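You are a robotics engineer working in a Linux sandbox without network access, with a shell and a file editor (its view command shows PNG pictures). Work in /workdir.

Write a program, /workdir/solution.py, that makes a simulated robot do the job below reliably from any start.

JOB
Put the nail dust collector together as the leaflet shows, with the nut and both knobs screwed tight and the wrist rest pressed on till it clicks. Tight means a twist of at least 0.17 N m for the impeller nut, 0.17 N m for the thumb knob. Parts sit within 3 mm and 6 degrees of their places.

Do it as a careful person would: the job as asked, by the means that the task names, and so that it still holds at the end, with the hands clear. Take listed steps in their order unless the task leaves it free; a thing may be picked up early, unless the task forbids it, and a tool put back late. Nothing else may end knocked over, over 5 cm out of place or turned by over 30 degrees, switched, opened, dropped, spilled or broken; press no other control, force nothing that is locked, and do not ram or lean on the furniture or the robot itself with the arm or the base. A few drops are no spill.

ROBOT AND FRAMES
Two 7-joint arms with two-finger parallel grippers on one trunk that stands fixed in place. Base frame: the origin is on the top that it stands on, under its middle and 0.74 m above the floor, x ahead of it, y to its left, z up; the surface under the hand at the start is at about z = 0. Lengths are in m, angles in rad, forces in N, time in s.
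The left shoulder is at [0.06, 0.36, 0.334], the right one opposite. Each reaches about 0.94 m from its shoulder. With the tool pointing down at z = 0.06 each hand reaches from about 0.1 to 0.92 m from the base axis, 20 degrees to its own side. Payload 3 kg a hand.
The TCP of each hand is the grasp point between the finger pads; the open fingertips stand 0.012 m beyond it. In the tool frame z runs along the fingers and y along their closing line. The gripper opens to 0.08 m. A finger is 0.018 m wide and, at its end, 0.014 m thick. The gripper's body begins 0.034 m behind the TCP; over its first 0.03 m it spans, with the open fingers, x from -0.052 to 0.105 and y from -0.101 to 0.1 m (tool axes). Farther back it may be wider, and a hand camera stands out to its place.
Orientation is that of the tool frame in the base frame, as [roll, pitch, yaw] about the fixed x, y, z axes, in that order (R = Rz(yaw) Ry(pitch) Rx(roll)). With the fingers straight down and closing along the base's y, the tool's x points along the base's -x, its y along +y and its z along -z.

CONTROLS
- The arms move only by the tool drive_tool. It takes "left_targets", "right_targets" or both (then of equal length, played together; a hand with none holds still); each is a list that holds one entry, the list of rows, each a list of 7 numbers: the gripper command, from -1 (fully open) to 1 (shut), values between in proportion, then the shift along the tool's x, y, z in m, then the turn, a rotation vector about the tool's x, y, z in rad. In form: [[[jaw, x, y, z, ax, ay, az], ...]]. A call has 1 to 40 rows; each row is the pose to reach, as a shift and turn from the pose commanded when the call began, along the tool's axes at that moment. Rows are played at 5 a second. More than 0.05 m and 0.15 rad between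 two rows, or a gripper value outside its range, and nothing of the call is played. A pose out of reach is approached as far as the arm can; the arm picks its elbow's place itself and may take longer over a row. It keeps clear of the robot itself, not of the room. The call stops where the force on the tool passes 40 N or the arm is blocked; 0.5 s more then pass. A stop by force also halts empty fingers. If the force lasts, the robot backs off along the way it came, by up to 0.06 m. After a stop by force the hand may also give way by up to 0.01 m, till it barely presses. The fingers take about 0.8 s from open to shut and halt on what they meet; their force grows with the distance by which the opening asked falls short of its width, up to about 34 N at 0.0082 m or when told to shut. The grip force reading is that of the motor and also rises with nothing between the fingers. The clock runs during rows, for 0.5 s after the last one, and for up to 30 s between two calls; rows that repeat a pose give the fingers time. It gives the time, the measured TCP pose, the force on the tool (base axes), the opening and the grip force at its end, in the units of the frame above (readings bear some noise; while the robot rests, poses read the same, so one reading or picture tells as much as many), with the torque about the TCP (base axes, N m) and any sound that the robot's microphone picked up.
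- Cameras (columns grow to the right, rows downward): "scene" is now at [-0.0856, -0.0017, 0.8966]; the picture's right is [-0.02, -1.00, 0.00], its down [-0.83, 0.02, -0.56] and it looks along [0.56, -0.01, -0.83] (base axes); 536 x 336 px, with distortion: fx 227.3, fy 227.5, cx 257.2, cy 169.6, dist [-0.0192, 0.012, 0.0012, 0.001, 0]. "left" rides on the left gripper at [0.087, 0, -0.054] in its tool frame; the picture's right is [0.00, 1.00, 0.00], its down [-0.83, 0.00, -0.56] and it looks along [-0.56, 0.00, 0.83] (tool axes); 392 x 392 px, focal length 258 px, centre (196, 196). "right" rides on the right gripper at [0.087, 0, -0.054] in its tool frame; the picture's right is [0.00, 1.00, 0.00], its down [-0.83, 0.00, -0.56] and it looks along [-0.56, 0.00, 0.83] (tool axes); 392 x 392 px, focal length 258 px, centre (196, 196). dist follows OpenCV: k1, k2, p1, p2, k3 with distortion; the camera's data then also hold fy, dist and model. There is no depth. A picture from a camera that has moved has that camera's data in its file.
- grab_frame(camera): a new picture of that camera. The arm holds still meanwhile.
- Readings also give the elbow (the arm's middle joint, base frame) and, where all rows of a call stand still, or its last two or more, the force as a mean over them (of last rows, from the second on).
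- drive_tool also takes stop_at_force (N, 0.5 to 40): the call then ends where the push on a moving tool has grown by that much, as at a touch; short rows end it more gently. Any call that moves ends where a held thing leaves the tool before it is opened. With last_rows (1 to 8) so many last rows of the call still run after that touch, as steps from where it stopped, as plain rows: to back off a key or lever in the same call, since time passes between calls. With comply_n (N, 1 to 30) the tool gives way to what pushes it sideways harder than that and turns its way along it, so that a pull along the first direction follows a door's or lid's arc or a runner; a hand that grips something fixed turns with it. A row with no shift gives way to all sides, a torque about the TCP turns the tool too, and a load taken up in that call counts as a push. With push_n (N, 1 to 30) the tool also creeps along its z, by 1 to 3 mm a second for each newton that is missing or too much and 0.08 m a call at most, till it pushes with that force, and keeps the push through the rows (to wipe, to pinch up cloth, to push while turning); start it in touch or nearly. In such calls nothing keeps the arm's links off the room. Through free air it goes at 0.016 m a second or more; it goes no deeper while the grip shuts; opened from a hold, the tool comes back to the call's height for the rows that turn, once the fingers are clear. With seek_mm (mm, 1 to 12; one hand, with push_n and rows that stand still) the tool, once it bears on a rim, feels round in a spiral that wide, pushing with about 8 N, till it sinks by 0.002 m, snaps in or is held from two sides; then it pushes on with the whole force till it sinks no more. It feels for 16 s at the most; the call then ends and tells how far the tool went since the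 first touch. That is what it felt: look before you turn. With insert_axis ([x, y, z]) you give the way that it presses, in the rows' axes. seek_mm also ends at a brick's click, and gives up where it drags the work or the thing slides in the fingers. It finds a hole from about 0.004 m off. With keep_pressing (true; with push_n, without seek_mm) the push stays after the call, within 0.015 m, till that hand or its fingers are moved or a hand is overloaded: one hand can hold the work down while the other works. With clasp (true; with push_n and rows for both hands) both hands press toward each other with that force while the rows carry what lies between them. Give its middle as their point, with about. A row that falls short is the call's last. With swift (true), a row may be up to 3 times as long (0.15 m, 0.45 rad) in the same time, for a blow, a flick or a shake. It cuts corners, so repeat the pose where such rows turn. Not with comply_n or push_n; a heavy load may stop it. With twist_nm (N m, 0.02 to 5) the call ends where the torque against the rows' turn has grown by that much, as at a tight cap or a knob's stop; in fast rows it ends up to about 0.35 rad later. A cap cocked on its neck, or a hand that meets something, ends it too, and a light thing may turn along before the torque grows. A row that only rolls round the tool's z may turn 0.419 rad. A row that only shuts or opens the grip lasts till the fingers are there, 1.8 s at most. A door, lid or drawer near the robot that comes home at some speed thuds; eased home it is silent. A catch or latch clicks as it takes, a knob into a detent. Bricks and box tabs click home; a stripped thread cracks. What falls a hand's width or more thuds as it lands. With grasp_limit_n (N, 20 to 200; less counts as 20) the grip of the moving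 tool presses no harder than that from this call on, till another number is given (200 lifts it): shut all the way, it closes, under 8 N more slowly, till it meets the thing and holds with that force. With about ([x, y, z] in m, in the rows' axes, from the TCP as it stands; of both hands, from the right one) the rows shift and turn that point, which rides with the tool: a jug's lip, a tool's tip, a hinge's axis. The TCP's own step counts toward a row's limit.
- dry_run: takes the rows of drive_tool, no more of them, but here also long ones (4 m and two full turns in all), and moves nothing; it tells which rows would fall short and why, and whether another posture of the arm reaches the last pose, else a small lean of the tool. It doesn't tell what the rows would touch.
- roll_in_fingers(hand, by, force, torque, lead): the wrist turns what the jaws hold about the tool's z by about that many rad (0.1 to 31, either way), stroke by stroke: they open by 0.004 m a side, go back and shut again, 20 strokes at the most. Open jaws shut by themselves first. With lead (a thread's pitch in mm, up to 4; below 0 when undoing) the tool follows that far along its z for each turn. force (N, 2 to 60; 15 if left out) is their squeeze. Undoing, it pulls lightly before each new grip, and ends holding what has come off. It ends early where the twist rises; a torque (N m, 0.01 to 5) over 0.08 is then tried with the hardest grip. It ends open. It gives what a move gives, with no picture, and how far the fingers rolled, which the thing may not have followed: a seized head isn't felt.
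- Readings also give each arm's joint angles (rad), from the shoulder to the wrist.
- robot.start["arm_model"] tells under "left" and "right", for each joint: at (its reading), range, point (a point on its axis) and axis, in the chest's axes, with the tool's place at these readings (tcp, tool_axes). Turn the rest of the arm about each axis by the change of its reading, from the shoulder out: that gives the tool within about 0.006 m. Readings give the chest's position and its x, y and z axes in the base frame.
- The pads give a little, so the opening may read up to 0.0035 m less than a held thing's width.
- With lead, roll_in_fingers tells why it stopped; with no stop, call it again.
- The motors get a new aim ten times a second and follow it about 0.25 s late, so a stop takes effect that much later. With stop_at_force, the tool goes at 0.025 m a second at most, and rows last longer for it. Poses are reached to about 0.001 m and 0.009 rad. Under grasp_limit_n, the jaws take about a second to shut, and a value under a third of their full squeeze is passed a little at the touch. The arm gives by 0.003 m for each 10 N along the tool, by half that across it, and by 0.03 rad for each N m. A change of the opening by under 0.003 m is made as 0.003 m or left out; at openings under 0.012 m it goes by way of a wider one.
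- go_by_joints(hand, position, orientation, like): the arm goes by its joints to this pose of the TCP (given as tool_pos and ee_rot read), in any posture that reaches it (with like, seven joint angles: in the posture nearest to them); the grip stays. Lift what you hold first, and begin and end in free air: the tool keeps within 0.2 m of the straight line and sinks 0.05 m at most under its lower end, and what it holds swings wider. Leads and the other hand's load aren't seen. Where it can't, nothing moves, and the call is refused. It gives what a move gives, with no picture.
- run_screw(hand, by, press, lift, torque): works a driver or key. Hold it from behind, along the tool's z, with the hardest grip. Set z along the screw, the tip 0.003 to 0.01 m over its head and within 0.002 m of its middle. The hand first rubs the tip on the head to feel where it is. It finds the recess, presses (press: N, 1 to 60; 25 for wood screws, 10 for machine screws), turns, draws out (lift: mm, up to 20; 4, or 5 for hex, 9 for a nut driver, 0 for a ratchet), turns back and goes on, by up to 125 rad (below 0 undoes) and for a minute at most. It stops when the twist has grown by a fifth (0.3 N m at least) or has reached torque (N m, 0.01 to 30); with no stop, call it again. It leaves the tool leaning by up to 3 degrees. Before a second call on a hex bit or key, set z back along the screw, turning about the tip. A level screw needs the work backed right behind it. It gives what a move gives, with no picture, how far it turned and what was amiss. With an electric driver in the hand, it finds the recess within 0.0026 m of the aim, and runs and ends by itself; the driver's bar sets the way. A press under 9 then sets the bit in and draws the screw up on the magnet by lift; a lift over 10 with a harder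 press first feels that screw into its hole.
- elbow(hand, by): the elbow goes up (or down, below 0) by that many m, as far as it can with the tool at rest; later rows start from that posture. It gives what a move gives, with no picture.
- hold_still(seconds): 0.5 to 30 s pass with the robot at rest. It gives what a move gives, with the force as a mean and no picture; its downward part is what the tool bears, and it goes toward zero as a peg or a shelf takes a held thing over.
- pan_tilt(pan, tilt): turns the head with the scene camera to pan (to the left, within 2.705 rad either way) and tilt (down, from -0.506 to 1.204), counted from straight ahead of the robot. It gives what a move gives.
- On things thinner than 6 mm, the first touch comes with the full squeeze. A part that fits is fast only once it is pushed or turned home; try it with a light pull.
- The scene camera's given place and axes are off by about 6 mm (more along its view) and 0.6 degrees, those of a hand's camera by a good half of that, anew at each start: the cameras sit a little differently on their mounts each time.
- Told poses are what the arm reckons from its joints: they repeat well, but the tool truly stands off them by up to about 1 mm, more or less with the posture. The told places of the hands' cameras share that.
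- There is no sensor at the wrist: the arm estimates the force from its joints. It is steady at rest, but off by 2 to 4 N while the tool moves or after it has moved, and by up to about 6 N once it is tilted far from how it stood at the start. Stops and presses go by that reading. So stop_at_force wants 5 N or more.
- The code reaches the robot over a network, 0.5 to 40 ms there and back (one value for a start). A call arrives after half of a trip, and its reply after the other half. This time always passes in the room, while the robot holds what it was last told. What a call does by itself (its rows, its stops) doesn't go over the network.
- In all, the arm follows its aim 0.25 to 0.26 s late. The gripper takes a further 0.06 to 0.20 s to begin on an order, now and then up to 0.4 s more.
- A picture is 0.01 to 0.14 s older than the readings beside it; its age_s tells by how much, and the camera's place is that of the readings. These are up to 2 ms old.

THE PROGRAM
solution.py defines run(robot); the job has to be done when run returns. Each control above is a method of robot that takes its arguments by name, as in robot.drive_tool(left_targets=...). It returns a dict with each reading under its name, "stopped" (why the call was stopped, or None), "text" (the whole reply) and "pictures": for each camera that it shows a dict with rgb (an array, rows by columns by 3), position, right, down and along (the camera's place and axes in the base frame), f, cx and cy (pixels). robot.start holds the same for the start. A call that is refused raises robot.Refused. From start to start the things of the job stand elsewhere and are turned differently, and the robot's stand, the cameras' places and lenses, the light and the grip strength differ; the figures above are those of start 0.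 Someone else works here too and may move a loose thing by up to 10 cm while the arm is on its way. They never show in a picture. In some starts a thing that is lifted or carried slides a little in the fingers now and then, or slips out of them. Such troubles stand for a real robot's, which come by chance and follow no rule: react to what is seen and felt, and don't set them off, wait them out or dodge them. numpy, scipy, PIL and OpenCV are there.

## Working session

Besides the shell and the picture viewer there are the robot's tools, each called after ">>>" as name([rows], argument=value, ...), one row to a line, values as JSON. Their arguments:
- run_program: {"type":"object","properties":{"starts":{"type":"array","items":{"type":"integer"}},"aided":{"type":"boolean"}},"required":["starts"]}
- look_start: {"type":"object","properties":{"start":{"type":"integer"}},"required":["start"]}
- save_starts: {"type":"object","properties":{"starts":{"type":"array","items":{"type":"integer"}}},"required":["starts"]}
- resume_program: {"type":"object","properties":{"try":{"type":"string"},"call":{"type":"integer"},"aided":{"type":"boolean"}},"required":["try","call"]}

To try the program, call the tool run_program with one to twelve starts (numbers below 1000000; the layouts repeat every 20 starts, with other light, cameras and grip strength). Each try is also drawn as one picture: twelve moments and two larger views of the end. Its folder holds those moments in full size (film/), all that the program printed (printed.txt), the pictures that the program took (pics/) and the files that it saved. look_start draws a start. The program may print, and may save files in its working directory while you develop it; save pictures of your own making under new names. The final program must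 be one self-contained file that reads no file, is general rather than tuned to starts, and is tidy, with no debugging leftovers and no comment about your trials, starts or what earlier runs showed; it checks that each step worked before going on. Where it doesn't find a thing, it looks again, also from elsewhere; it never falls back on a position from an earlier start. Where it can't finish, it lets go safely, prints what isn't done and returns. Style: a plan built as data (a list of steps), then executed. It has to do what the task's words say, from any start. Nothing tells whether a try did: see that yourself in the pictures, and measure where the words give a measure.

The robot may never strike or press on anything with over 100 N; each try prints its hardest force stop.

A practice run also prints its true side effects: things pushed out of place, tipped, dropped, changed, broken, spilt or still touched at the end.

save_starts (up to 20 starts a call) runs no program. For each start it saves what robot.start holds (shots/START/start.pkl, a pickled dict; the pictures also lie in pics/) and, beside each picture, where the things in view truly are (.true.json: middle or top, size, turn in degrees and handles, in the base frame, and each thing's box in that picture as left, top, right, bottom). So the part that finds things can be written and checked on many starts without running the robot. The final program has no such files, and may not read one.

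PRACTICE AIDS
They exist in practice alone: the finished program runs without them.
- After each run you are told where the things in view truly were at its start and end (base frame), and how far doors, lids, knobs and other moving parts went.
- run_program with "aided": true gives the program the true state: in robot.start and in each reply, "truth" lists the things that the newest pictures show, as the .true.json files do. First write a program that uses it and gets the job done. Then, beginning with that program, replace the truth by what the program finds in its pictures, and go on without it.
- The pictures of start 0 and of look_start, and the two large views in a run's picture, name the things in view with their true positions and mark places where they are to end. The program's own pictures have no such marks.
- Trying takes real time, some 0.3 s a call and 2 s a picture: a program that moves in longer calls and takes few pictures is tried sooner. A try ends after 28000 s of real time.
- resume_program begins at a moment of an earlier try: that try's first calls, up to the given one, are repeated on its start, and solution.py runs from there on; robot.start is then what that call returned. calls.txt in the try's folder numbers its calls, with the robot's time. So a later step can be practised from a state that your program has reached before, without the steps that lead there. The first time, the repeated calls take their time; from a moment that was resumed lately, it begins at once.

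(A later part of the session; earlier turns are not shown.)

```bash
cd /workdir && ls && ls src dev runs && cat src/1_geometry.py src/2_things.py
```

```text
__pycache__
dev
pics
runs
shots
solution.py
src
start0
sv
dev:
build.sh
cs.py
geo.py
layer.py
m1.py
m2.py
mont.py
off.py
t1.py
t2.py
x1.py
x2.py
x3.py
x4.py
x5.py
xlib.py

runs:
002_start1
003_start0
004_start0
005_start0
006_start0
007_start0
008_start0
009_start0
010_start0
011_start0
012_start0
012_start1
012_start12
012_start17
012_start2
012_start3
012_start4
012_start5
012_start6
012_start7
012_start8
012_start9
013_start10
013_start11
013_start13
013_start14
013_start15
013_start16
013_start18
013_start19

src:
1_geometry.py
2_things.py
3_vision.py
4_arm.py
5_job.py
"""Put the nail dust collector together with two arms and their hand cameras.

Things are found in pictures from above and measured by fitting their edges in closer
ones. Each step of PLAN fetches a part, sets it on its seat, makes it fast and checks it;
a step that meets a setback begins again from what the cameras then show.

Lengths are in mm, angles in rad, and poses are 4 x 4 matrices.
"""
import copy
import itertools
from dataclasses import dataclass
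from functools import lru_cache
from typing import Callable, Optional

import cv2
import numpy as np
from numpy.linalg import inv, norm
from scipy.spatial.transform import Rotation


class Setback(Exception):
    """Something did not go as it should; the step can be tried again."""


# ---------------------------------------------------------------- poses and shapes

def shift(x=0.0, y=0.0, z=0.0):
    pose = np.eye(4)
    pose[:3, 3] = x, y, z
    return pose


def turn(x=0.0, y=0.0, z=0.0):
    """The pose that turns by this rotation vector."""
    pose = np.eye(4)
    pose[:3, :3] = Rotation.from_rotvec([x, y, z]).as_matrix()
    return pose


def frame(position, axes):
    pose = shift(*position)
    pose[:3, :3] = Rotation.from_matrix(axes).as_matrix()
    return pose


def apply(pose, points):
    return np.asarray(points, float) @ pose[:3, :3].T + pose[:3, 3]


def rotvec(pose):
    return Rotation.from_matrix(pose[:3, :3]).as_rotvec()


def tilt(pose):
    """The angle between the pose's z axis and that of its frame."""
    return np.arccos(np.clip(pose[2, 2], -1, 1))


def swing(pose):
    """The shortest turn that takes the frame's z axis to the pose's."""
    axis = np.array([-pose[1, 2], pose[0, 2], 0.0])
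    return turn(*axis / norm(axis) * tilt(pose)) if norm(axis) > 1e-9 else turn(y=tilt(pose))


def heading(pose):
    """The turn about its own z axis that the pose has beside its swing."""
    return rotvec(inv(swing(pose)) @ pose)[2]


def level(pose):
    return shift(*pose[:3, 3]) @ turn(z=heading(pose))


def unit(vector):
    return vector / norm(vector)


def around(count):
    return np.arange(count) * 2 * np.pi / count


def circle(z, diameter, x=0.0, y=0.0, corners=24):
    radius = diameter / 2 * (1 + (np.pi / corners) ** 2 / 3)
    angles = around(corners)
    return np.column_stack([x + radius * np.cos(angles), y + radius * np.sin(angles),
                            np.full(corners, z)])


def oblong(z, length, width, radius=0.0, x=0.0, y=0.0):
    """A level rectangle with rounded corners, anticlockwise."""
    points = []
    for quarter, (sx, sy) in enumerate(((1, 1), (-1, 1), (-1, -1), (1, -1))):
        for angle in (quarter + np.linspace(0, 1, 5 if radius else 1)) * np.pi / 2:
            points.append([x + sx * (length / 2 - radius) + radius * np.cos(angle),
                           y + sy * (width / 2 - radius) + radius * np.sin(angle), z])
    return np.array(points)


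def rod(bottom, top, *args, **kwargs):
    return [circle(z, *args, **kwargs) for z in (bottom, top)]


def block(bottom, top, *args, **kwargs):
    return [oblong(z, *args, **kwargs) for z in (bottom, top)]


class Shape:
    """Convex solids less convex hollows, each a stack of rings, and lines on their faces."""

    def __init__(self, solids, hollows=(), lines=()):
        up = np.array([0.0, 0.0, 1.0])
        self.solids, self.hollows, edges = [], [], []
        for number, rings in enumerate([*solids, *hollows]):
            rings = np.array(rings)
            ahead = np.roll(rings, -1, axis=1)
            sides = np.cross(ahead[:-1] - rings[:-1], rings[1:] - rings[:-1])
            sides /= norm(sides, axis=2, keepdims=True)
            normals = np.vstack([*sides, -up, up])
            offsets = (normals * np.vstack([*rings[:-1], rings[0, 0], rings[-1, 0]])).sum(1)
            if number >= len(solids):
                self.hollows.append((normals, offsets))
                continue
            self.solids.append((normals, offsets))
            cap = np.broadcast_to(up, rings[:1].shape)
            faces = np.concatenate([-cap, sides, cap])
            edges += [np.stack([rings, ahead, faces[:-1], faces[1:]], 2).reshape(-1, 4, 3),
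                      np.stack([rings[:-1], rings[1:], np.roll(sides, 1, axis=1), sides],
                               2).reshape(-1, 4, 3)]
        for line in lines:
            cap = np.broadcast_to(up, line.shape)
            edges.append(np.stack([line, np.roll(line, -1, axis=0), cap, -cap], 1))
        self.start, self.end, self.face, self.next_face = np.vstack(edges).transpose(1, 0, 2)
        self.middle = (self.start.min(0) + self.start.max(0)) / 2
        self.radius = norm(self.start - self.middle, axis=1).max()
        self.points = np.vstack([self.along(7)[0], np.unique(self.start, axis=0)])

    def along(self, spacing, chosen=slice(None)):
        """Points at this spacing along the chosen edges, and the edges' directions there."""
        start, run = self.start[chosen], (self.end - self.start)[chosen]
        length = norm(run, axis=1)
        reached = np.concatenate([[0], np.cumsum(length)])
        way = np.arange(spacing / 2, reached[-1], spacing)
        edge = np.searchsorted(reached, way) - 1
        direction = run[edge] / length[edge, None]
        return start[edge] + direction * (way - reached[edge])[:, None], direction

    def outline(self, eye, spacing):
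        """Points and directions along the silhouettes, sharp edges and lines seen from eye."""
        facing = ((eye - self.start) * self.face).sum(1) > 0
        next_facing = ((eye - self.start) * self.next_face).sum(1) > 0
        sharp = (self.face * self.next_face).sum(1) < 0.5
        return self.along(spacing, (facing != next_facing) | (facing & sharp))

    def distance(self, points):
        """About how far the points are outside the shape."""
        result = np.min([(points @ n.T - d).max(1) for n, d in self.solids], axis=0)
        for normals, offsets in self.hollows:
            result = np.maximum(result, -(points @ normals[:-1].T - offsets[:-1]).max(1))
        return result

    def hides(self, points, eye):
        """Whether the shape stands between each point and the eye."""
        thickness = np.zeros(len(points))
        for sign, bodies in ((1, self.solids), (-1, self.hollows)):
            for normals, offsets in bodies:
                rate = (eye - points) @ normals.T + 1e-9
                crossing = (offsets - 0.3 * sign - points @ normals.T) / rate
                enters = np.where(rate < 0, crossing, 0).max(1)
                leaves = np.where(rate > 0, crossing, 1).min(1)
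                thickness += sign * np.maximum(leaves - enters, 0)
        return thickness * norm(eye - points, axis=1) > 0.2


# ---------------------------------------------------------------- the things of the job

@dataclass(eq=False)
class Kind:
    """A sort of thing. Its frame has the origin under its middle and z up, as assembled."""
    name: str
    shape: Shape
    pattern: list = ()          # rings that mark it out from above; the first has its colour
    tint: Callable = None       # from brightness, redness and blueness to 'may be its colour'
    turns: int = 0              # how often it looks the same in a full turn; 0 if it is round
    grip: tuple = None          # how far down the fingers may reach, and the width there
    stem: tuple = None          # how far up they may reach from its foot, and the width there
    slack: float = 0.0          # how far along its x a grip may lie from the middle


@dataclass(eq=False)
class Thing:
    kind: Kind
    pose: np.ndarray
    support: float = 0.0        # the share of its edges that the pictures bear out
    score: float = 0.0          # the edges borne out, less a price for each one looked for

    @property
    def middle(self):
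        return apply(self.pose, self.kind.shape.middle)

    def distance(self, points):
        return self.kind.shape.distance(apply(inv(self.pose), points))

    def hides(self, points, eye):
        return self.kind.shape.hides(apply(inv(self.pose), points), apply(inv(self.pose), eye))

    def gap(self, other, limit=25):
        """About how far apart the two things are, up to the limit."""
        for one, two in ((self, other), (other, self)):
            points = apply(one.pose, one.kind.shape.points)
            points = points[norm(points - two.middle, axis=1) < two.kind.shape.radius + limit]
            if len(points):
                limit = min(limit, two.distance(points).min())
        return limit


def grey(bright, red, blue):
    return (abs(blue) < 0.2) & (abs(red) < 0.16)


STUD, PEG_X, PEG_Y, DECK = 77.5, 50.0, -94.0, 60.0

HOUSING = Kind(
    'housing',
    Shape([block(5, 58, 184, 190, 14.7, y=-22) + [oblong(DECK, 180, 186, 12.7, y=-22)],
           rod(16, 47, 5, corners=8),
           *[rod(DECK, 75, 5, x=side * STUD, corners=8) for side in (1, -1)],
           *[block(DECK, 68, 8, 8, x=side * PEG_X, y=PEG_Y) for side in (1, -1)]],
          hollows=[block(54, DECK, 116, 116), rod(12, 54, 103.6)],
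          lines=[oblong(58.5, 116, 116, 3), circle(54, 103.6, corners=48), circle(16, 40)]),
    [oblong(58, 184, 190, 14.7, y=-22), circle(58, 103.6, corners=48)], grey, turns=1)

LEAFLET = Kind(
    'leaflet', Shape([[oblong(0, 420, 193, y=96.5), oblong(265, 420, 10, y=128)]]),
    [oblong(0, 420, 60, y=30), oblong(0, 420, 1)], grey, turns=1)

IMPELLER = Kind(
    'impeller', Shape([rod(0, 2, 92, corners=48), rod(2, 20, 28)], lines=[circle(20, 6.8)]),
    [circle(2, 92, corners=48)], lambda bright, red, blue: red + 0.6 * blue > 0.07,
    grip=(10.5, 28))

NUT = Kind('nut', Shape([rod(3, 15, 24.4), rod(0, 3, 13)], lines=[circle(0, 6)]),
           grip=(3.5, 24.4), stem=(11.5, 24.4))

KNOB = Kind('knob', Shape([rod(15, 27, 24.4), rod(0, 15, 13.3)], lines=[circle(0, 6)]),
            grip=(15, 24.4), stem=(13.5, 13.3))

SMALL = Kind('nut or knob', Shape([rod(0, 30, 32, corners=12)]), [circle(17, 24.4)],
             lambda bright, red, blue: bright > 0)

FILTER = Kind(
    'filter',
    Shape([block(0, 15.5, 114, 114, 3), block(15.5, 29, 35.6, 5.8)],
          lines=[oblong(15.5, 106.6, 50.4, y=side * 28.1) for side in (1, -1)]),
    [oblong(15.5, 114, 114), oblong(15.5, 106, 106)],
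    lambda bright, red, blue: cv2.dilate(np.uint8(blue - red > 0.3), np.ones((21, 21))),
    turns=2, grip=(17.5, 5.8), slack=8)

GRILLE = Kind(
    'grille',
    Shape([block(0, 14, 127.5, 127.5, 5), block(14, 30, 55, 19, 3), block(0, 4, 178, 21, 4)],
          lines=[circle(4, 7, x=side * STUD) for side in (1, -1)]),
    [oblong(14, 127.5, 127.5, 5), *[oblong(14, 25, 21, x=side * 76.5) for side in (1, -1)]],
    lambda bright, red, blue: (bright < 130) & (abs(blue) < 0.2),
    turns=2, grip=(17, 19.5), slack=15)

REST = Kind(
    'wrist rest',
    Shape([[oblong(0, 146, 30, 11.5), *block(2, 17.5, 150, 34, 13.5), oblong(22, 141, 25, 9)]]),
    [oblong(18, 150, 34, 13.5)], lambda bright, red, blue: (red < -0.08) & (red + blue < -0.13),
    turns=2, grip=(10, 34), slack=40)


@lru_cache(maxsize=None)
def finger(opening, side):
    inside = side * opening / 2
    return [block(-7, 12, 18, 14, y=inside + side * 7),
            [*block(-34, -22, 21, 17, y=inside + side * 18.5),
             oblong(-7, 18, 15, y=inside + side * 7.5)]]


@lru_cache(maxsize=None)
def hand(opening):
    """The fingers, the gripper's body, its camera and the wrist, in the tool frame."""
    return Kind('hand', Shape([*finger(opening, 1), *finger(opening, -1),
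                               block(-110, -34, 60, 204), block(-80, -38, 26, 28, x=-41),
                               block(-85, -34, 78, 52, x=68), rod(-270, -110, 110, corners=8)]))


def resting_poses(guess, kind):
    """The ways in which a thing of this kind may lie where something was spotted."""
    if kind.stem is None:
        return [Thing(kind, guess.pose @ turn(z=yaw))
                for yaw in (around(4)[:2] if kind in (FILTER, GRILLE) else [0])]
    middle = kind.shape.middle
    leans = [(0, 0, middle[2]), (np.pi, 0, middle[2])]
    leans += [(np.pi / 2, yaw, 12) for yaw in around(8)]
    leans += [(lean, yaw, middle[2]) for lean in (0.55, np.pi - 0.45) for yaw in around(4)]
    return [Thing(kind, guess.pose @ shift(z=height) @ turn(z=yaw) @ turn(y=lean) @ shift(*-middle))
            for lean, yaw, height in leans]
```

```bash
cd /workdir && cat src/3_vision.py
```

```text
# ---------------------------------------------------------------- pictures

def camera_pose(picture):
    return frame(1000 * np.array(picture['position']),
                 np.column_stack([picture[axis] for axis in ('right', 'down', 'along')]))


class View:
    """A picture from a hand's camera."""

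    def __init__(self, picture, arm):
        self.arm, self.told = arm, camera_pose(picture)
        self.held = [Thing(arm.load.kind, arm.pose @ arm.load.pose)] if arm.load else []
        self.rgb = cv2.GaussianBlur(picture['rgb'].astype(np.float32), (0, 0), 0.6)
        self.focal = picture['f']
        self.centre = np.array([picture['cx'], picture['cy']]) - 0.5
        self.free = np.zeros(self.rgb.shape[:2], np.float32)
        self.free[1:-8, 1:-1] = 1
        for solid in finger(round(arm.opening), 1) + finger(round(arm.opening), -1):
            corners = self.project(apply(arm.pose, np.vstack(solid)))
            cv2.fillConvexPoly(self.free, cv2.convexHull(np.int32(corners)), 0)
        self.free = cv2.erode(self.free, np.ones((7, 7)))

    def in_tool_frame(self):
        view = copy.copy(self)
        view.told, view.held = self.arm.eye, []
        return view

    @property
    def camera(self):
        return self.told @ self.arm.mount

    def project(self, points):
        local = apply(inv(self.camera), points)
        return local[..., :2] / np.maximum(local[..., 2:], 1) * self.focal + self.centre

    def read(self, pixels, image=None):
        """The picture (or an image that goes with it) at a 2-D array of pixel positions."""
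        return cv2.remap(self.rgb if image is None else image, np.float32(pixels), None,
                         cv2.INTER_CUBIC)

    def nearest_edges(self, pixels, normals, reach):
        """How far along each normal the nearest clear edge lies, and how clear it is (0 to 1)."""
        steps = np.arange(-reach - 1, reach + 1.01, 0.5)
        line = pixels[:, None] + steps[:, None] * normals[:, None]
        aside = normals[:, None, ::-1] * [-1, 1]
        before, on, after = (np.log(self.read(line + k * aside).clip(0) + 30) for k in (-1, 0, 1))
        profile = (before + on + after) / 3
        across = norm(profile[:, 2:] - profile[:, :-2], axis=2)
        lengthwise = norm(after - before, axis=2)[:, 1:-1] / 2
        low, middle, high = across[:, :-2], across[:, 1:-1], across[:, 2:]
        peak = (middle > low) & (middle >= high) & (middle > 1.2 * lengthwise[:, 1:-1])
        merit = peak * np.sqrt(middle) * np.exp(-1.4 * (steps[2:-2] / reach) ** 2)
        best = np.arange(len(pixels)), merit.argmax(1)
        bend = np.minimum(low[best] - 2 * middle[best] + high[best], -1e-6)
        offset = steps[2:-2][best[1]] + (0.25 * (low[best] - high[best]) / bend).clip(-0.5, 0.5)
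        return offset, peak[best] * np.clip((middle[best] - 0.02) / 0.05, 0, 1)


def spot(kind, view, height, yaws):
    """The likeliest places, with one of these yaws, of a thing that stands at this height.

    The picture is turned into a map of the plane of the kind's pattern, and the pattern is laid
    on the map's edges and colours everywhere.
    """
    cell, size = (2.4, 300) if kind.turns else (1.5, 480)
    corner = view.camera[:2, 3] - cell * size / 2
    grid = corner + cell * np.dstack(np.meshgrid(np.arange(size), np.arange(size)))
    plane = height + kind.pattern[0][0, 2]
    pixels = view.project(np.dstack([grid, np.full((size, size), plane)]))
    rgb, free = view.read(pixels).clip(0), view.read(pixels, view.free) > 0.9
    light = np.log(rgb + 30)
    slope = cv2.Sobel(light, -1, 1, 0) / 8 + 1j * cv2.Sobel(light, -1, 0, 1) / 8
    edges = free * (slope ** 2).sum(2) / ((abs(slope) ** 2).sum(2) + 0.03 ** 2)
    colour = np.log(cv2.GaussianBlur(rgb, (0, 0), 0.7) + 8)
    tinted = free * np.float32(kind.tint(rgb[..., 1], colour[..., 0] - colour[..., 1],
                                         colour[..., 2] - colour[..., 1]))
    points, directions = Shape([], lines=kind.pattern).along(cell / 2)
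    half = int(norm(points[:, :2], axis=1).max() / cell) + 2
    merits = []
    for yaw in yaws:
        stencil, area = np.zeros((2 * half + 1,) * 2, complex), np.zeros((2 * half + 1,) * 2)
        column, row = np.int32(apply(turn(z=yaw), points)[:, :2] / cell + half + 0.5).T
        across = np.exp(1j * yaw) * (directions[:, 1] - 1j * directions[:, 0])
        np.add.at(stencil, (row, column), across ** 2 / len(points))
        ring = apply(turn(z=yaw), kind.pattern[0])[:, :2] / cell + half + 0.5
        cv2.fillConvexPoly(area, np.int32(ring), 1)
        real, imag, fill = (
            cv2.filter2D(np.float32(image), -1, np.float32(kernel), borderType=cv2.BORDER_CONSTANT)
            for image, kernel in ((edges.real, stencil.real), (edges.imag, stencil.imag),
                                  (tinted, area / area.sum())))
        merits.append((real + imag) * (0.2 + 0.8 * fill))
    merit, best = np.max(merits, 0), np.argmax(merits, 0)
    peaks = np.nonzero((merit == cv2.dilate(merit, np.ones((9, 9)))) & (merit > 0.25))
    return [Thing(kind, shift(*grid[at], height) @ turn(z=yaws[best[at]]), score=merit[at])
            for at in zip(*peaks)]


def match(thing, view, others, reach):
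    """Pair the thing's visible edge points with edges in the picture.

    Gives the points, how far each lies from its edge in pixels, how that changes as the point
    moves, and how clear the edge is.
    """
    camera, shape = view.camera, thing.kind.shape
    eye = camera[:3, 3]
    points, directions = shape.outline(apply(inv(thing.pose), eye), max(1.2, shape.radius / 40))
    points, directions = apply(thing.pose, points), directions @ thing.pose[:3, :3].T
    pixels = view.project(points)
    seen = view.read(pixels[None].clip(-9, 999), view.free)[0] > 0.9
    for other in [thing, *others, *view.held]:
        seen[seen] = ~other.hides(points[seen], eye)
    points, pixels = points[seen], pixels[seen]
    if not seen.any():
        return points, np.zeros(0), points, np.zeros(0)
    normals = (view.project(points + directions[seen]) - pixels)[:, ::-1] * [1, -1]
    normals /= norm(normals, axis=1, keepdims=True) + 1e-9
    offset, clearness = view.nearest_edges(pixels, normals, reach)
    depth = (points - eye) @ camera[:3, 2]
    slope = np.column_stack([view.focal * normals, -((pixels - view.centre) * normals).sum(1)])
    return points, offset, slope @ camera[:3, :3].T / depth[:, None], clearness


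FREE = (50, 50, 50, 1, 1, 1)            # how far a fit may go along and about a thing's axes
UPRIGHT = (50, 50, 50, 0, 0, 1)
STANDING = (50, 50, 0, 0, 0, 1)
COARSE, FINE = (12, 8, 6, 4, 3, 2, 2), (4, 3, 2, 2)     # how far edges are sought, in pixels


def fit(guess, views, others=(), freedom=FREE, reaches=COARSE, calibrate=False):
    """Move a thing till its edges lie on those in the pictures; no reaches only rates it.

    With calibrate, the mount of the camera that took the pictures is corrected too.
    """
    thing = Thing(guess.kind, guess.pose)
    shape = thing.kind.shape
    others = [other for other in others if norm(other.middle - thing.middle)
              < other.kind.shape.radius + shape.radius + 40]
    scale = np.array([*freedom, *np.repeat([6, 0.012], 3) * calibrate], float)
    scale[5] *= thing.kind.turns > 0
    moved = np.zeros(12)
    for reach in reaches:
        rows, offsets, clear = [], [], []
        for view in views:
            points, offset, slope, clearness = match(thing, view, others, reach)
            axes, camera = thing.pose[:3, :3], view.camera
            rows.append(scale * np.hstack([
                slope @ axes, np.cross(points - thing.middle, slope) @ axes,
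                -slope @ camera[:3, :3], -np.cross(points - camera[:3, 3], slope) @ camera[:3, :3]]))
            offsets.append(offset)
            clear.append(clearness)
        rows, offsets, clear = np.vstack(rows), np.concatenate(offsets), np.concatenate(clear)
        step = np.zeros(12)
        for spread in reach * np.array([1, 0.5, 0.3, 0.25, 0.25]):
            weighted = rows.T * clear / (1 + ((offsets - rows @ step) / spread) ** 2) / spread ** 2
            step = np.linalg.solve(weighted @ rows + 8 * np.eye(12), weighted @ offsets - 8 * moved)
        moved += step
        step *= scale
        thing.pose = (thing.pose @ shift(*shape.middle + step[:3]) @ turn(*step[3:6])
                      @ shift(*-shape.middle))
        if calibrate:
            views[0].arm.mount = views[0].arm.mount @ shift(*step[6:9]) @ turn(*step[9:])
    borne_out = []
    for view in views:
        _, offset, slope, clearness = match(thing, view, others, 2)
        borne_out.append(clearness * np.exp(-offset ** 2 / (1 + (0.5 * norm(slope, axis=1)) ** 2)))
    borne_out = np.concatenate(borne_out)
    thing.support = borne_out.sum() / (len(borne_out) + 10)
    thing.score = (borne_out - 0.35).sum()
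    return thing


def best_fit(guesses, *args, **kwargs):
    return max((fit(guess, *args, **kwargs) for guess in guesses), key=lambda thing: thing.score)


def shade(thing, views, others):
    """How bright the darker parts of a thing are beside the pictures as a whole."""
    shades = []
    for view in views:
        points = match(thing, view, others, 2)[0]
        if len(points) > 20:
            inside = view.project(thing.middle + 0.7 * (points - thing.middle))
            shades.append(np.percentile(view.read(inside[None])[..., 1], 30)
                          / np.median(view.rgb[..., 1]))
    return min(shades, default=1.0)
```

```bash
cd /workdir && cat src/4_arm.py; cat dev/layer.py dev/build.sh
```

```text
# ---------------------------------------------------------------- the arms

DOWN = turn(y=np.pi)            # the tool points down, its camera on the side of the frame's -x
TOUCH = 7                       # N; a push that has grown by this much is a touch


class Arm:
    """One arm: where it is, what it holds, and how it moves."""

    def __init__(self, robot, side):
        self.robot, self.side, self.sign = robot, side, 1 if side == 'left' else -1
        model = robot.start['arm_model'][side]
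        self.shoulder = 1000 * (np.array(model['point'][0]) + robot.start['chest position'])
        self.roll_range = model['range'][6]
        self.jaw = -1.0
        self.load = None            # the Thing in the fingers, in the tool frame
        self.width = 0.0            # the opening at which it was gripped
        self.home = None            # the pose of the tool at which it can be put back
        self.mount = np.eye(4)      # from the camera's told pose to its true one
        self.note(robot.start)
        self.aim = self.pose        # the pose last commanded
        self.eyes = [inv(self.pose) @ camera_pose(robot.start['pictures'][side])]

    @property
    def eye(self):
        """The camera's told pose in the tool frame."""
        mean = np.mean(self.eyes, axis=0)
        return frame(mean[:3, 3], mean[:3, :3])

    def note(self, reply):
        """Take in the readings of a reply."""
        position, angles, opening, self.force, self.moment = (
            np.array(reply[f'{self.side}_{name}'])
            for name in ('tool_pos', 'ee_rot', 'gripper_width', 'ft_force', 'moment'))
        self.pose = frame(1000 * position, Rotation.from_euler('xyz', angles).as_matrix())
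        self.opening = 1000 * float(opening)
        if reply['stopped']:
            self.aim = self.pose
        if self.load and self.opening < self.width - 3:
            name, self.load = self.load.kind.name, None
            raise Setback(f'the {name} slipped out of the fingers')
        return reply

    def look(self):
        picture = self.robot.grab_frame(camera=self.side)['pictures'][self.side]
        self.eyes.append(inv(self.pose) @ camera_pose(picture))
        return View(picture, self)

    def posture(self, pose):
        """About where wrist and elbow lie for a pose of the tool, and the last joint's angle."""
        wrist = hub = apply(pose, [0, 0, -207])
        for _ in range(2):
            reach = wrist - self.shoulder
            ahead, length = unit(reach), norm(reach)
            along = min((327 ** 2 - 393 ** 2 + length ** 2) / (2 * length), 327)
            elbow = (self.shoulder + along * ahead
                     + np.sqrt(max(327 ** 2 - along ** 2, 0)) * unit([0, 0, 1] - ahead[2] * ahead))
            back = unit((elbow - hub) @ pose[:3, :2])
            wrist = hub + 88 * pose[:3, :2] @ back
        lowest = np.mean(self.roll_range) - np.pi
        return wrist, elbow, (self.sign * np.arctan2(back[1], back[0]) - lowest) % (2 * np.pi) + lowest

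    def roll(self, pose):
        return self.posture(pose)[2]

    def reaches(self, pose):
        wrist, _, roll = self.posture(pose)
        return (self.roll_range[0] + 0.45 < roll < self.roll_range[1] - 0.45
                and norm(wrist - self.shoulder) < 705)

    def path(self, start, goal, step):
        """Poses on a line from start to goal, rolling the way that the last joint allows."""
        change = inv(start) @ goal
        lean, roll = rotvec(swing(change)), heading(change)
        allowed = self.sign * (self.roll(start) - self.roll(goal))
        roll += 2 * np.pi * round((allowed - roll) / (2 * np.pi))
        count = 1 + int(max(norm(change[:3, 3]) / step, (norm(lean) + abs(roll)) / 0.14))
        return [start @ shift(*part * change[:3, 3]) @ turn(*part * lean) @ turn(z=part * roll)
                for part in np.arange(1, count + 1) / count]

    def drive(self, poses, **options):
        """One call that plays these poses; gives its reply."""
        rows = [[self.jaw, *(change[:3, 3] / 1000).tolist(), *rotvec(change).tolist()]
                for change in inv(self.aim) @ np.array(poses)]
        reply = self.robot.drive_tool(**{self.side + '_targets': [rows]}, **options)
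        self.aim = poses[-1]
        return self.note(reply)

    def move(self, goal):
        """Go through free air and come to rest."""
        poses = self.path(self.aim, goal, 40) + [goal]
        for first in range(0, len(poses), 20):
            reply = self.drive(poses[first:first + 20])
            if reply['stopped']:
                raise Setback(f"the {self.side} arm was stopped: {reply['stopped']}")
        miss = inv(goal) @ self.pose
        if norm(miss[:3, 3]) > 2 or norm(rotvec(miss)) > 0.02:
            self.aim = self.pose
        if norm(miss[:3, 3]) > 12 or norm(rotvec(miss)) > 0.12:
            raise Setback(f'the {self.side} arm fell short of its goal')

    def feel(self, goal, step=2.0):
        """Go slowly toward a pose; gives whether the tool touched something."""
        poses = self.path(self.aim, goal, step)
        return any(self.drive(poses[first:first + 40], stop_at_force=TOUCH)['stopped']
                   for first in range(0, len(poses), 40))

    def creep(self, goal, way, gaps=(9, 5, 2, 0)):
        """Come to a pose along a direction, closing in on that line; gives whether it touched."""
        trim = np.eye(4)
        for gap in gaps:
            target = shift(*-gap * np.array(way)) @ goal
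            if self.feel(target @ trim, step=4):
                return True
            miss = inv(self.pose) @ target
            trim = trim @ shift(*0.7 * miss[:2, 3]) @ turn(*0.5 * rotvec(miss))
        return False

    def open_to(self, opening):
        self.load, self.jaw = None, float(np.clip(1 - opening / 40, -1, 1))
        self.drive([self.aim] * 2)

    def shut(self):
        self.jaw = 1.0
        self.drive([self.aim] * 2)


# ================= practice-only logging layer =================
import pickle as _pk, time as _time, traceback as _tb
np.set_printoptions(precision=2, suppress=True, linewidth=250)
_LOG = open('log.txt', 'w', buffering=1)
_S = dict(n=0, t=0, pics=0, truth={}, depth=0, eps=[], job=None)
def _log(*a): print(f"[{_S['n']:4} {_S['t']:6.1f}]", *a, file=_LOG)
def _p(T): return f"({T[0,3]:.1f} {T[1,3]:.1f} {T[2,3]:.1f} h{np.degrees(heading(T)):.1f} t{np.degrees(tilt(T)):.1f})"
def _th(t): return 'None' if t is None else f"{t.kind.name}{_p(t.pose)} mid{np.round(t.middle,1)} sup{t.support:.2f} sc{t.score:.2f}"
class _Robot:
    def __init__(s, r): s._r = r; s.start = r.start; s.Refused = r.Refused
    def __getattr__(s, name):
        f = getattr(s._r, name)
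        def call(**kw):
            _S['n'] += 1
            try: r = f(**kw)
            except s.Refused as e:
                _log('   REFUSED', name, str(e)[:300]); raise
            _S['t'] = r.get('t', _S['t'])
            if name == 'grab_frame':
                _S['pics'] += 1; _S['last_truth'] = r.get('truth') or []
                return r
            h = kw.get('hand') or ('left' if 'left_targets' in kw else 'right')
            extra = [l for l in r['text'].split('\n') if not l.startswith(('t:', 'left_', 'right_', 'chest', 'head'))]
            o = {k: v for k, v in kw.items() if 'targets' not in k and k != 'hand'}
            if h + '_tool_pos' in r:
                R = Rotation.from_euler('xyz', r[h + '_ee_rot']).as_matrix(); T = frame(1000 * np.array(r[h + '_tool_pos']), R)
                pred = _S['job'].arms[h].roll(T) if _S['job'] else 0
                _log(f"   {name[:5]} {h[0]} n{len(kw.get(h + '_targets', [[]])[0])} {o or ''} {_p(T @ DOWN)} f{r[h + '_ft_force']} m{r[h + '_moment']} w{1000 * r[h + '_gripper_width']:.1f} q5-7{r[h + '_joint angles'][4:]}~{pred:.2f}", ' | '.join(e[:110] for e in extra))
            return r
        return call
_vinit = View.__init__
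def _view(s, picture, arm):
    _vinit(s, picture, arm); s.index = _S['pics']; s.call = _S['n']; s.tool = arm.pose; s.opening = arm.opening; s.truth = _S.get('last_truth')
    s.load = arm.load and (arm.load.kind.name, arm.load.pose)
View.__init__ = _view
def _pack(x):
    if isinstance(x, View): return dict(view=x.index, side=x.arm.side, tool=x.tool, opening=x.opening, mount=x.arm.mount, eye=x.arm.eye, load=x.load, own=np.array_equal(x.told, x.arm.eye), truth=x.truth)
    if isinstance(x, Thing): return dict(thing=x.kind.name, pose=x.pose, support=x.support, score=x.score)
    if isinstance(x, Kind): return dict(kind=x.name)
    if isinstance(x, Arm): return dict(arm=x.side, load=_pack(x.load))
    if isinstance(x, Step): return dict(step=PLAN.index(x))
    if isinstance(x, (list, tuple)): return [_pack(y) for y in x]
    return x if isinstance(x, (np.ndarray, float, int, str, bool, type(None))) else None
def _truth(kind):
    key = {'nut': 'impeller nut', 'knob': 'thumb knob', 'impeller': 'fan impeller', 'nut or knob': ' '}.get(kind.name, kind.name)
    return [(t['centre'], t['yaw'], t['tilt']) for t in _S.get('last_truth') or [] if key in t['name'] and 'board' not in t['name']]
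_fit, _best, _shade, _look = fit, best_fit, shade, Bench.look_round
def fit(guess, views, *a, **k):
    t = _fit(guess, views, *a, **k)
    if not _S['depth']: _log('  fit', [v.index for v in views], _th(t), 'truth', _truth(t.kind))
    return t
def best_fit(guesses, views, *a, **k):
    _S['depth'] += 1; t0 = _time.process_time()
    try: all_ = sorted((_fit(g, views, *a, **k) for g in guesses), key=lambda t: -t.score)
    finally: _S['depth'] -= 1
    t = all_[0]; rest = [x for x in all_ if norm(x.middle - t.middle) > 2 or abs(x.pose[:3, 2] @ t.pose[:3, 2]) < 0.97 or x.pose[:3, 2] @ t.pose[:3, 2] < 0 or (t.kind.turns and abs(x.pose[:3, 0] @ t.pose[:3, 0]) < 0.9)]
    _log('  best', [v.index for v in views], _th(t), '| next', rest and f'sup{rest[0].support:.2f} sc{rest[0].score:.0f} t{np.degrees(tilt(rest[0].pose)):.0f}', f'{_time.process_time() - t0:.1f}s', 'truth', _truth(t.kind))
    return t
def shade(t, *a):
    v = _shade(t, *a); _log('  shade', t.kind.name, np.round(t.middle), f'{v:.2f}'); return v
def _wrap(cls, name, show=None):
    f = getattr(cls, name)
    def g(s, *a, **k):
        _S['job'] = s; _log(name, *[getattr(x, 'side', None) or getattr(x, 'name', None) or (_th(x) if isinstance(x, Thing) else x.kind.name if isinstance(x, Step) else '') for x in a])
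        ep = dict(name=name, call=_S['n'], args=_pack(a), things=_pack(s.things()), first=_S['pics'] + 1)
        try:
            r = f(s, *a, **k); ep['result'] = _pack(r)
        except Setback as e:
            if not getattr(e, 'logged', 0): _log('SETBACK', e); e.logged = 1
            raise
        finally:
            ep['views'] = [v for v in _S.get('views', []) if v['view'] >= ep['first']]; _S['eps'].append(ep)
        if show: _log(' ->', name, show(s, a, r))
        return r
    setattr(cls, name, g)
_alook = Arm.look
def _armlook(s):
    v = _alook(s); _S.setdefault('views', []).append(_pack(v)); return v
Arm.look = _armlook
_wrap(Bench, 'survey', lambda s, a, r: '; '.join(f'{t.kind.name}{np.round(t.middle)} {t.score:.2f}' for t in s.loose))
_wrap(Bench, 'calibrate', lambda s, a, r: f'{a[0].mount[:3,3]} {1000*rotvec(a[0].mount)}')
_wrap(Bench, 'inspect', lambda s, a, r: r and _th(r[0]))
_wrap(Bench, 'measure_housing')
_wrap(Assembly, 'pick', lambda s, a, r: f'{r} load {_p(a[0].load.pose @ DOWN)}')
_wrap(Assembly, 'check_load', lambda s, a, r: _p(a[0].load.pose @ DOWN))
_wrap(Assembly, 'look_at_seat', lambda s, a, r: _th(r))
for _n in ('hand_over', 'stand_up', 'insert', 'put_down', 'carry_out', 'let_go'): _wrap(Assembly, _n)
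_run = run
def run(robot):
    try: _run(_Robot(robot))
    except Exception:
        _log('CRASH', _tb.format_exc()); raise
    finally:
        _log('END cpu', _time.process_time()); _pk.dump(_S['eps'], open('episodes.pkl', 'wb'))
#!/bin/sh
# build.sh [extra files]: join the sources (and practice layers) into solution.py
cd /workdir && cat src/[0-9]_*.py "$@" > solution.py && python3 -m py_compile solution.py && wc -l solution.py
```

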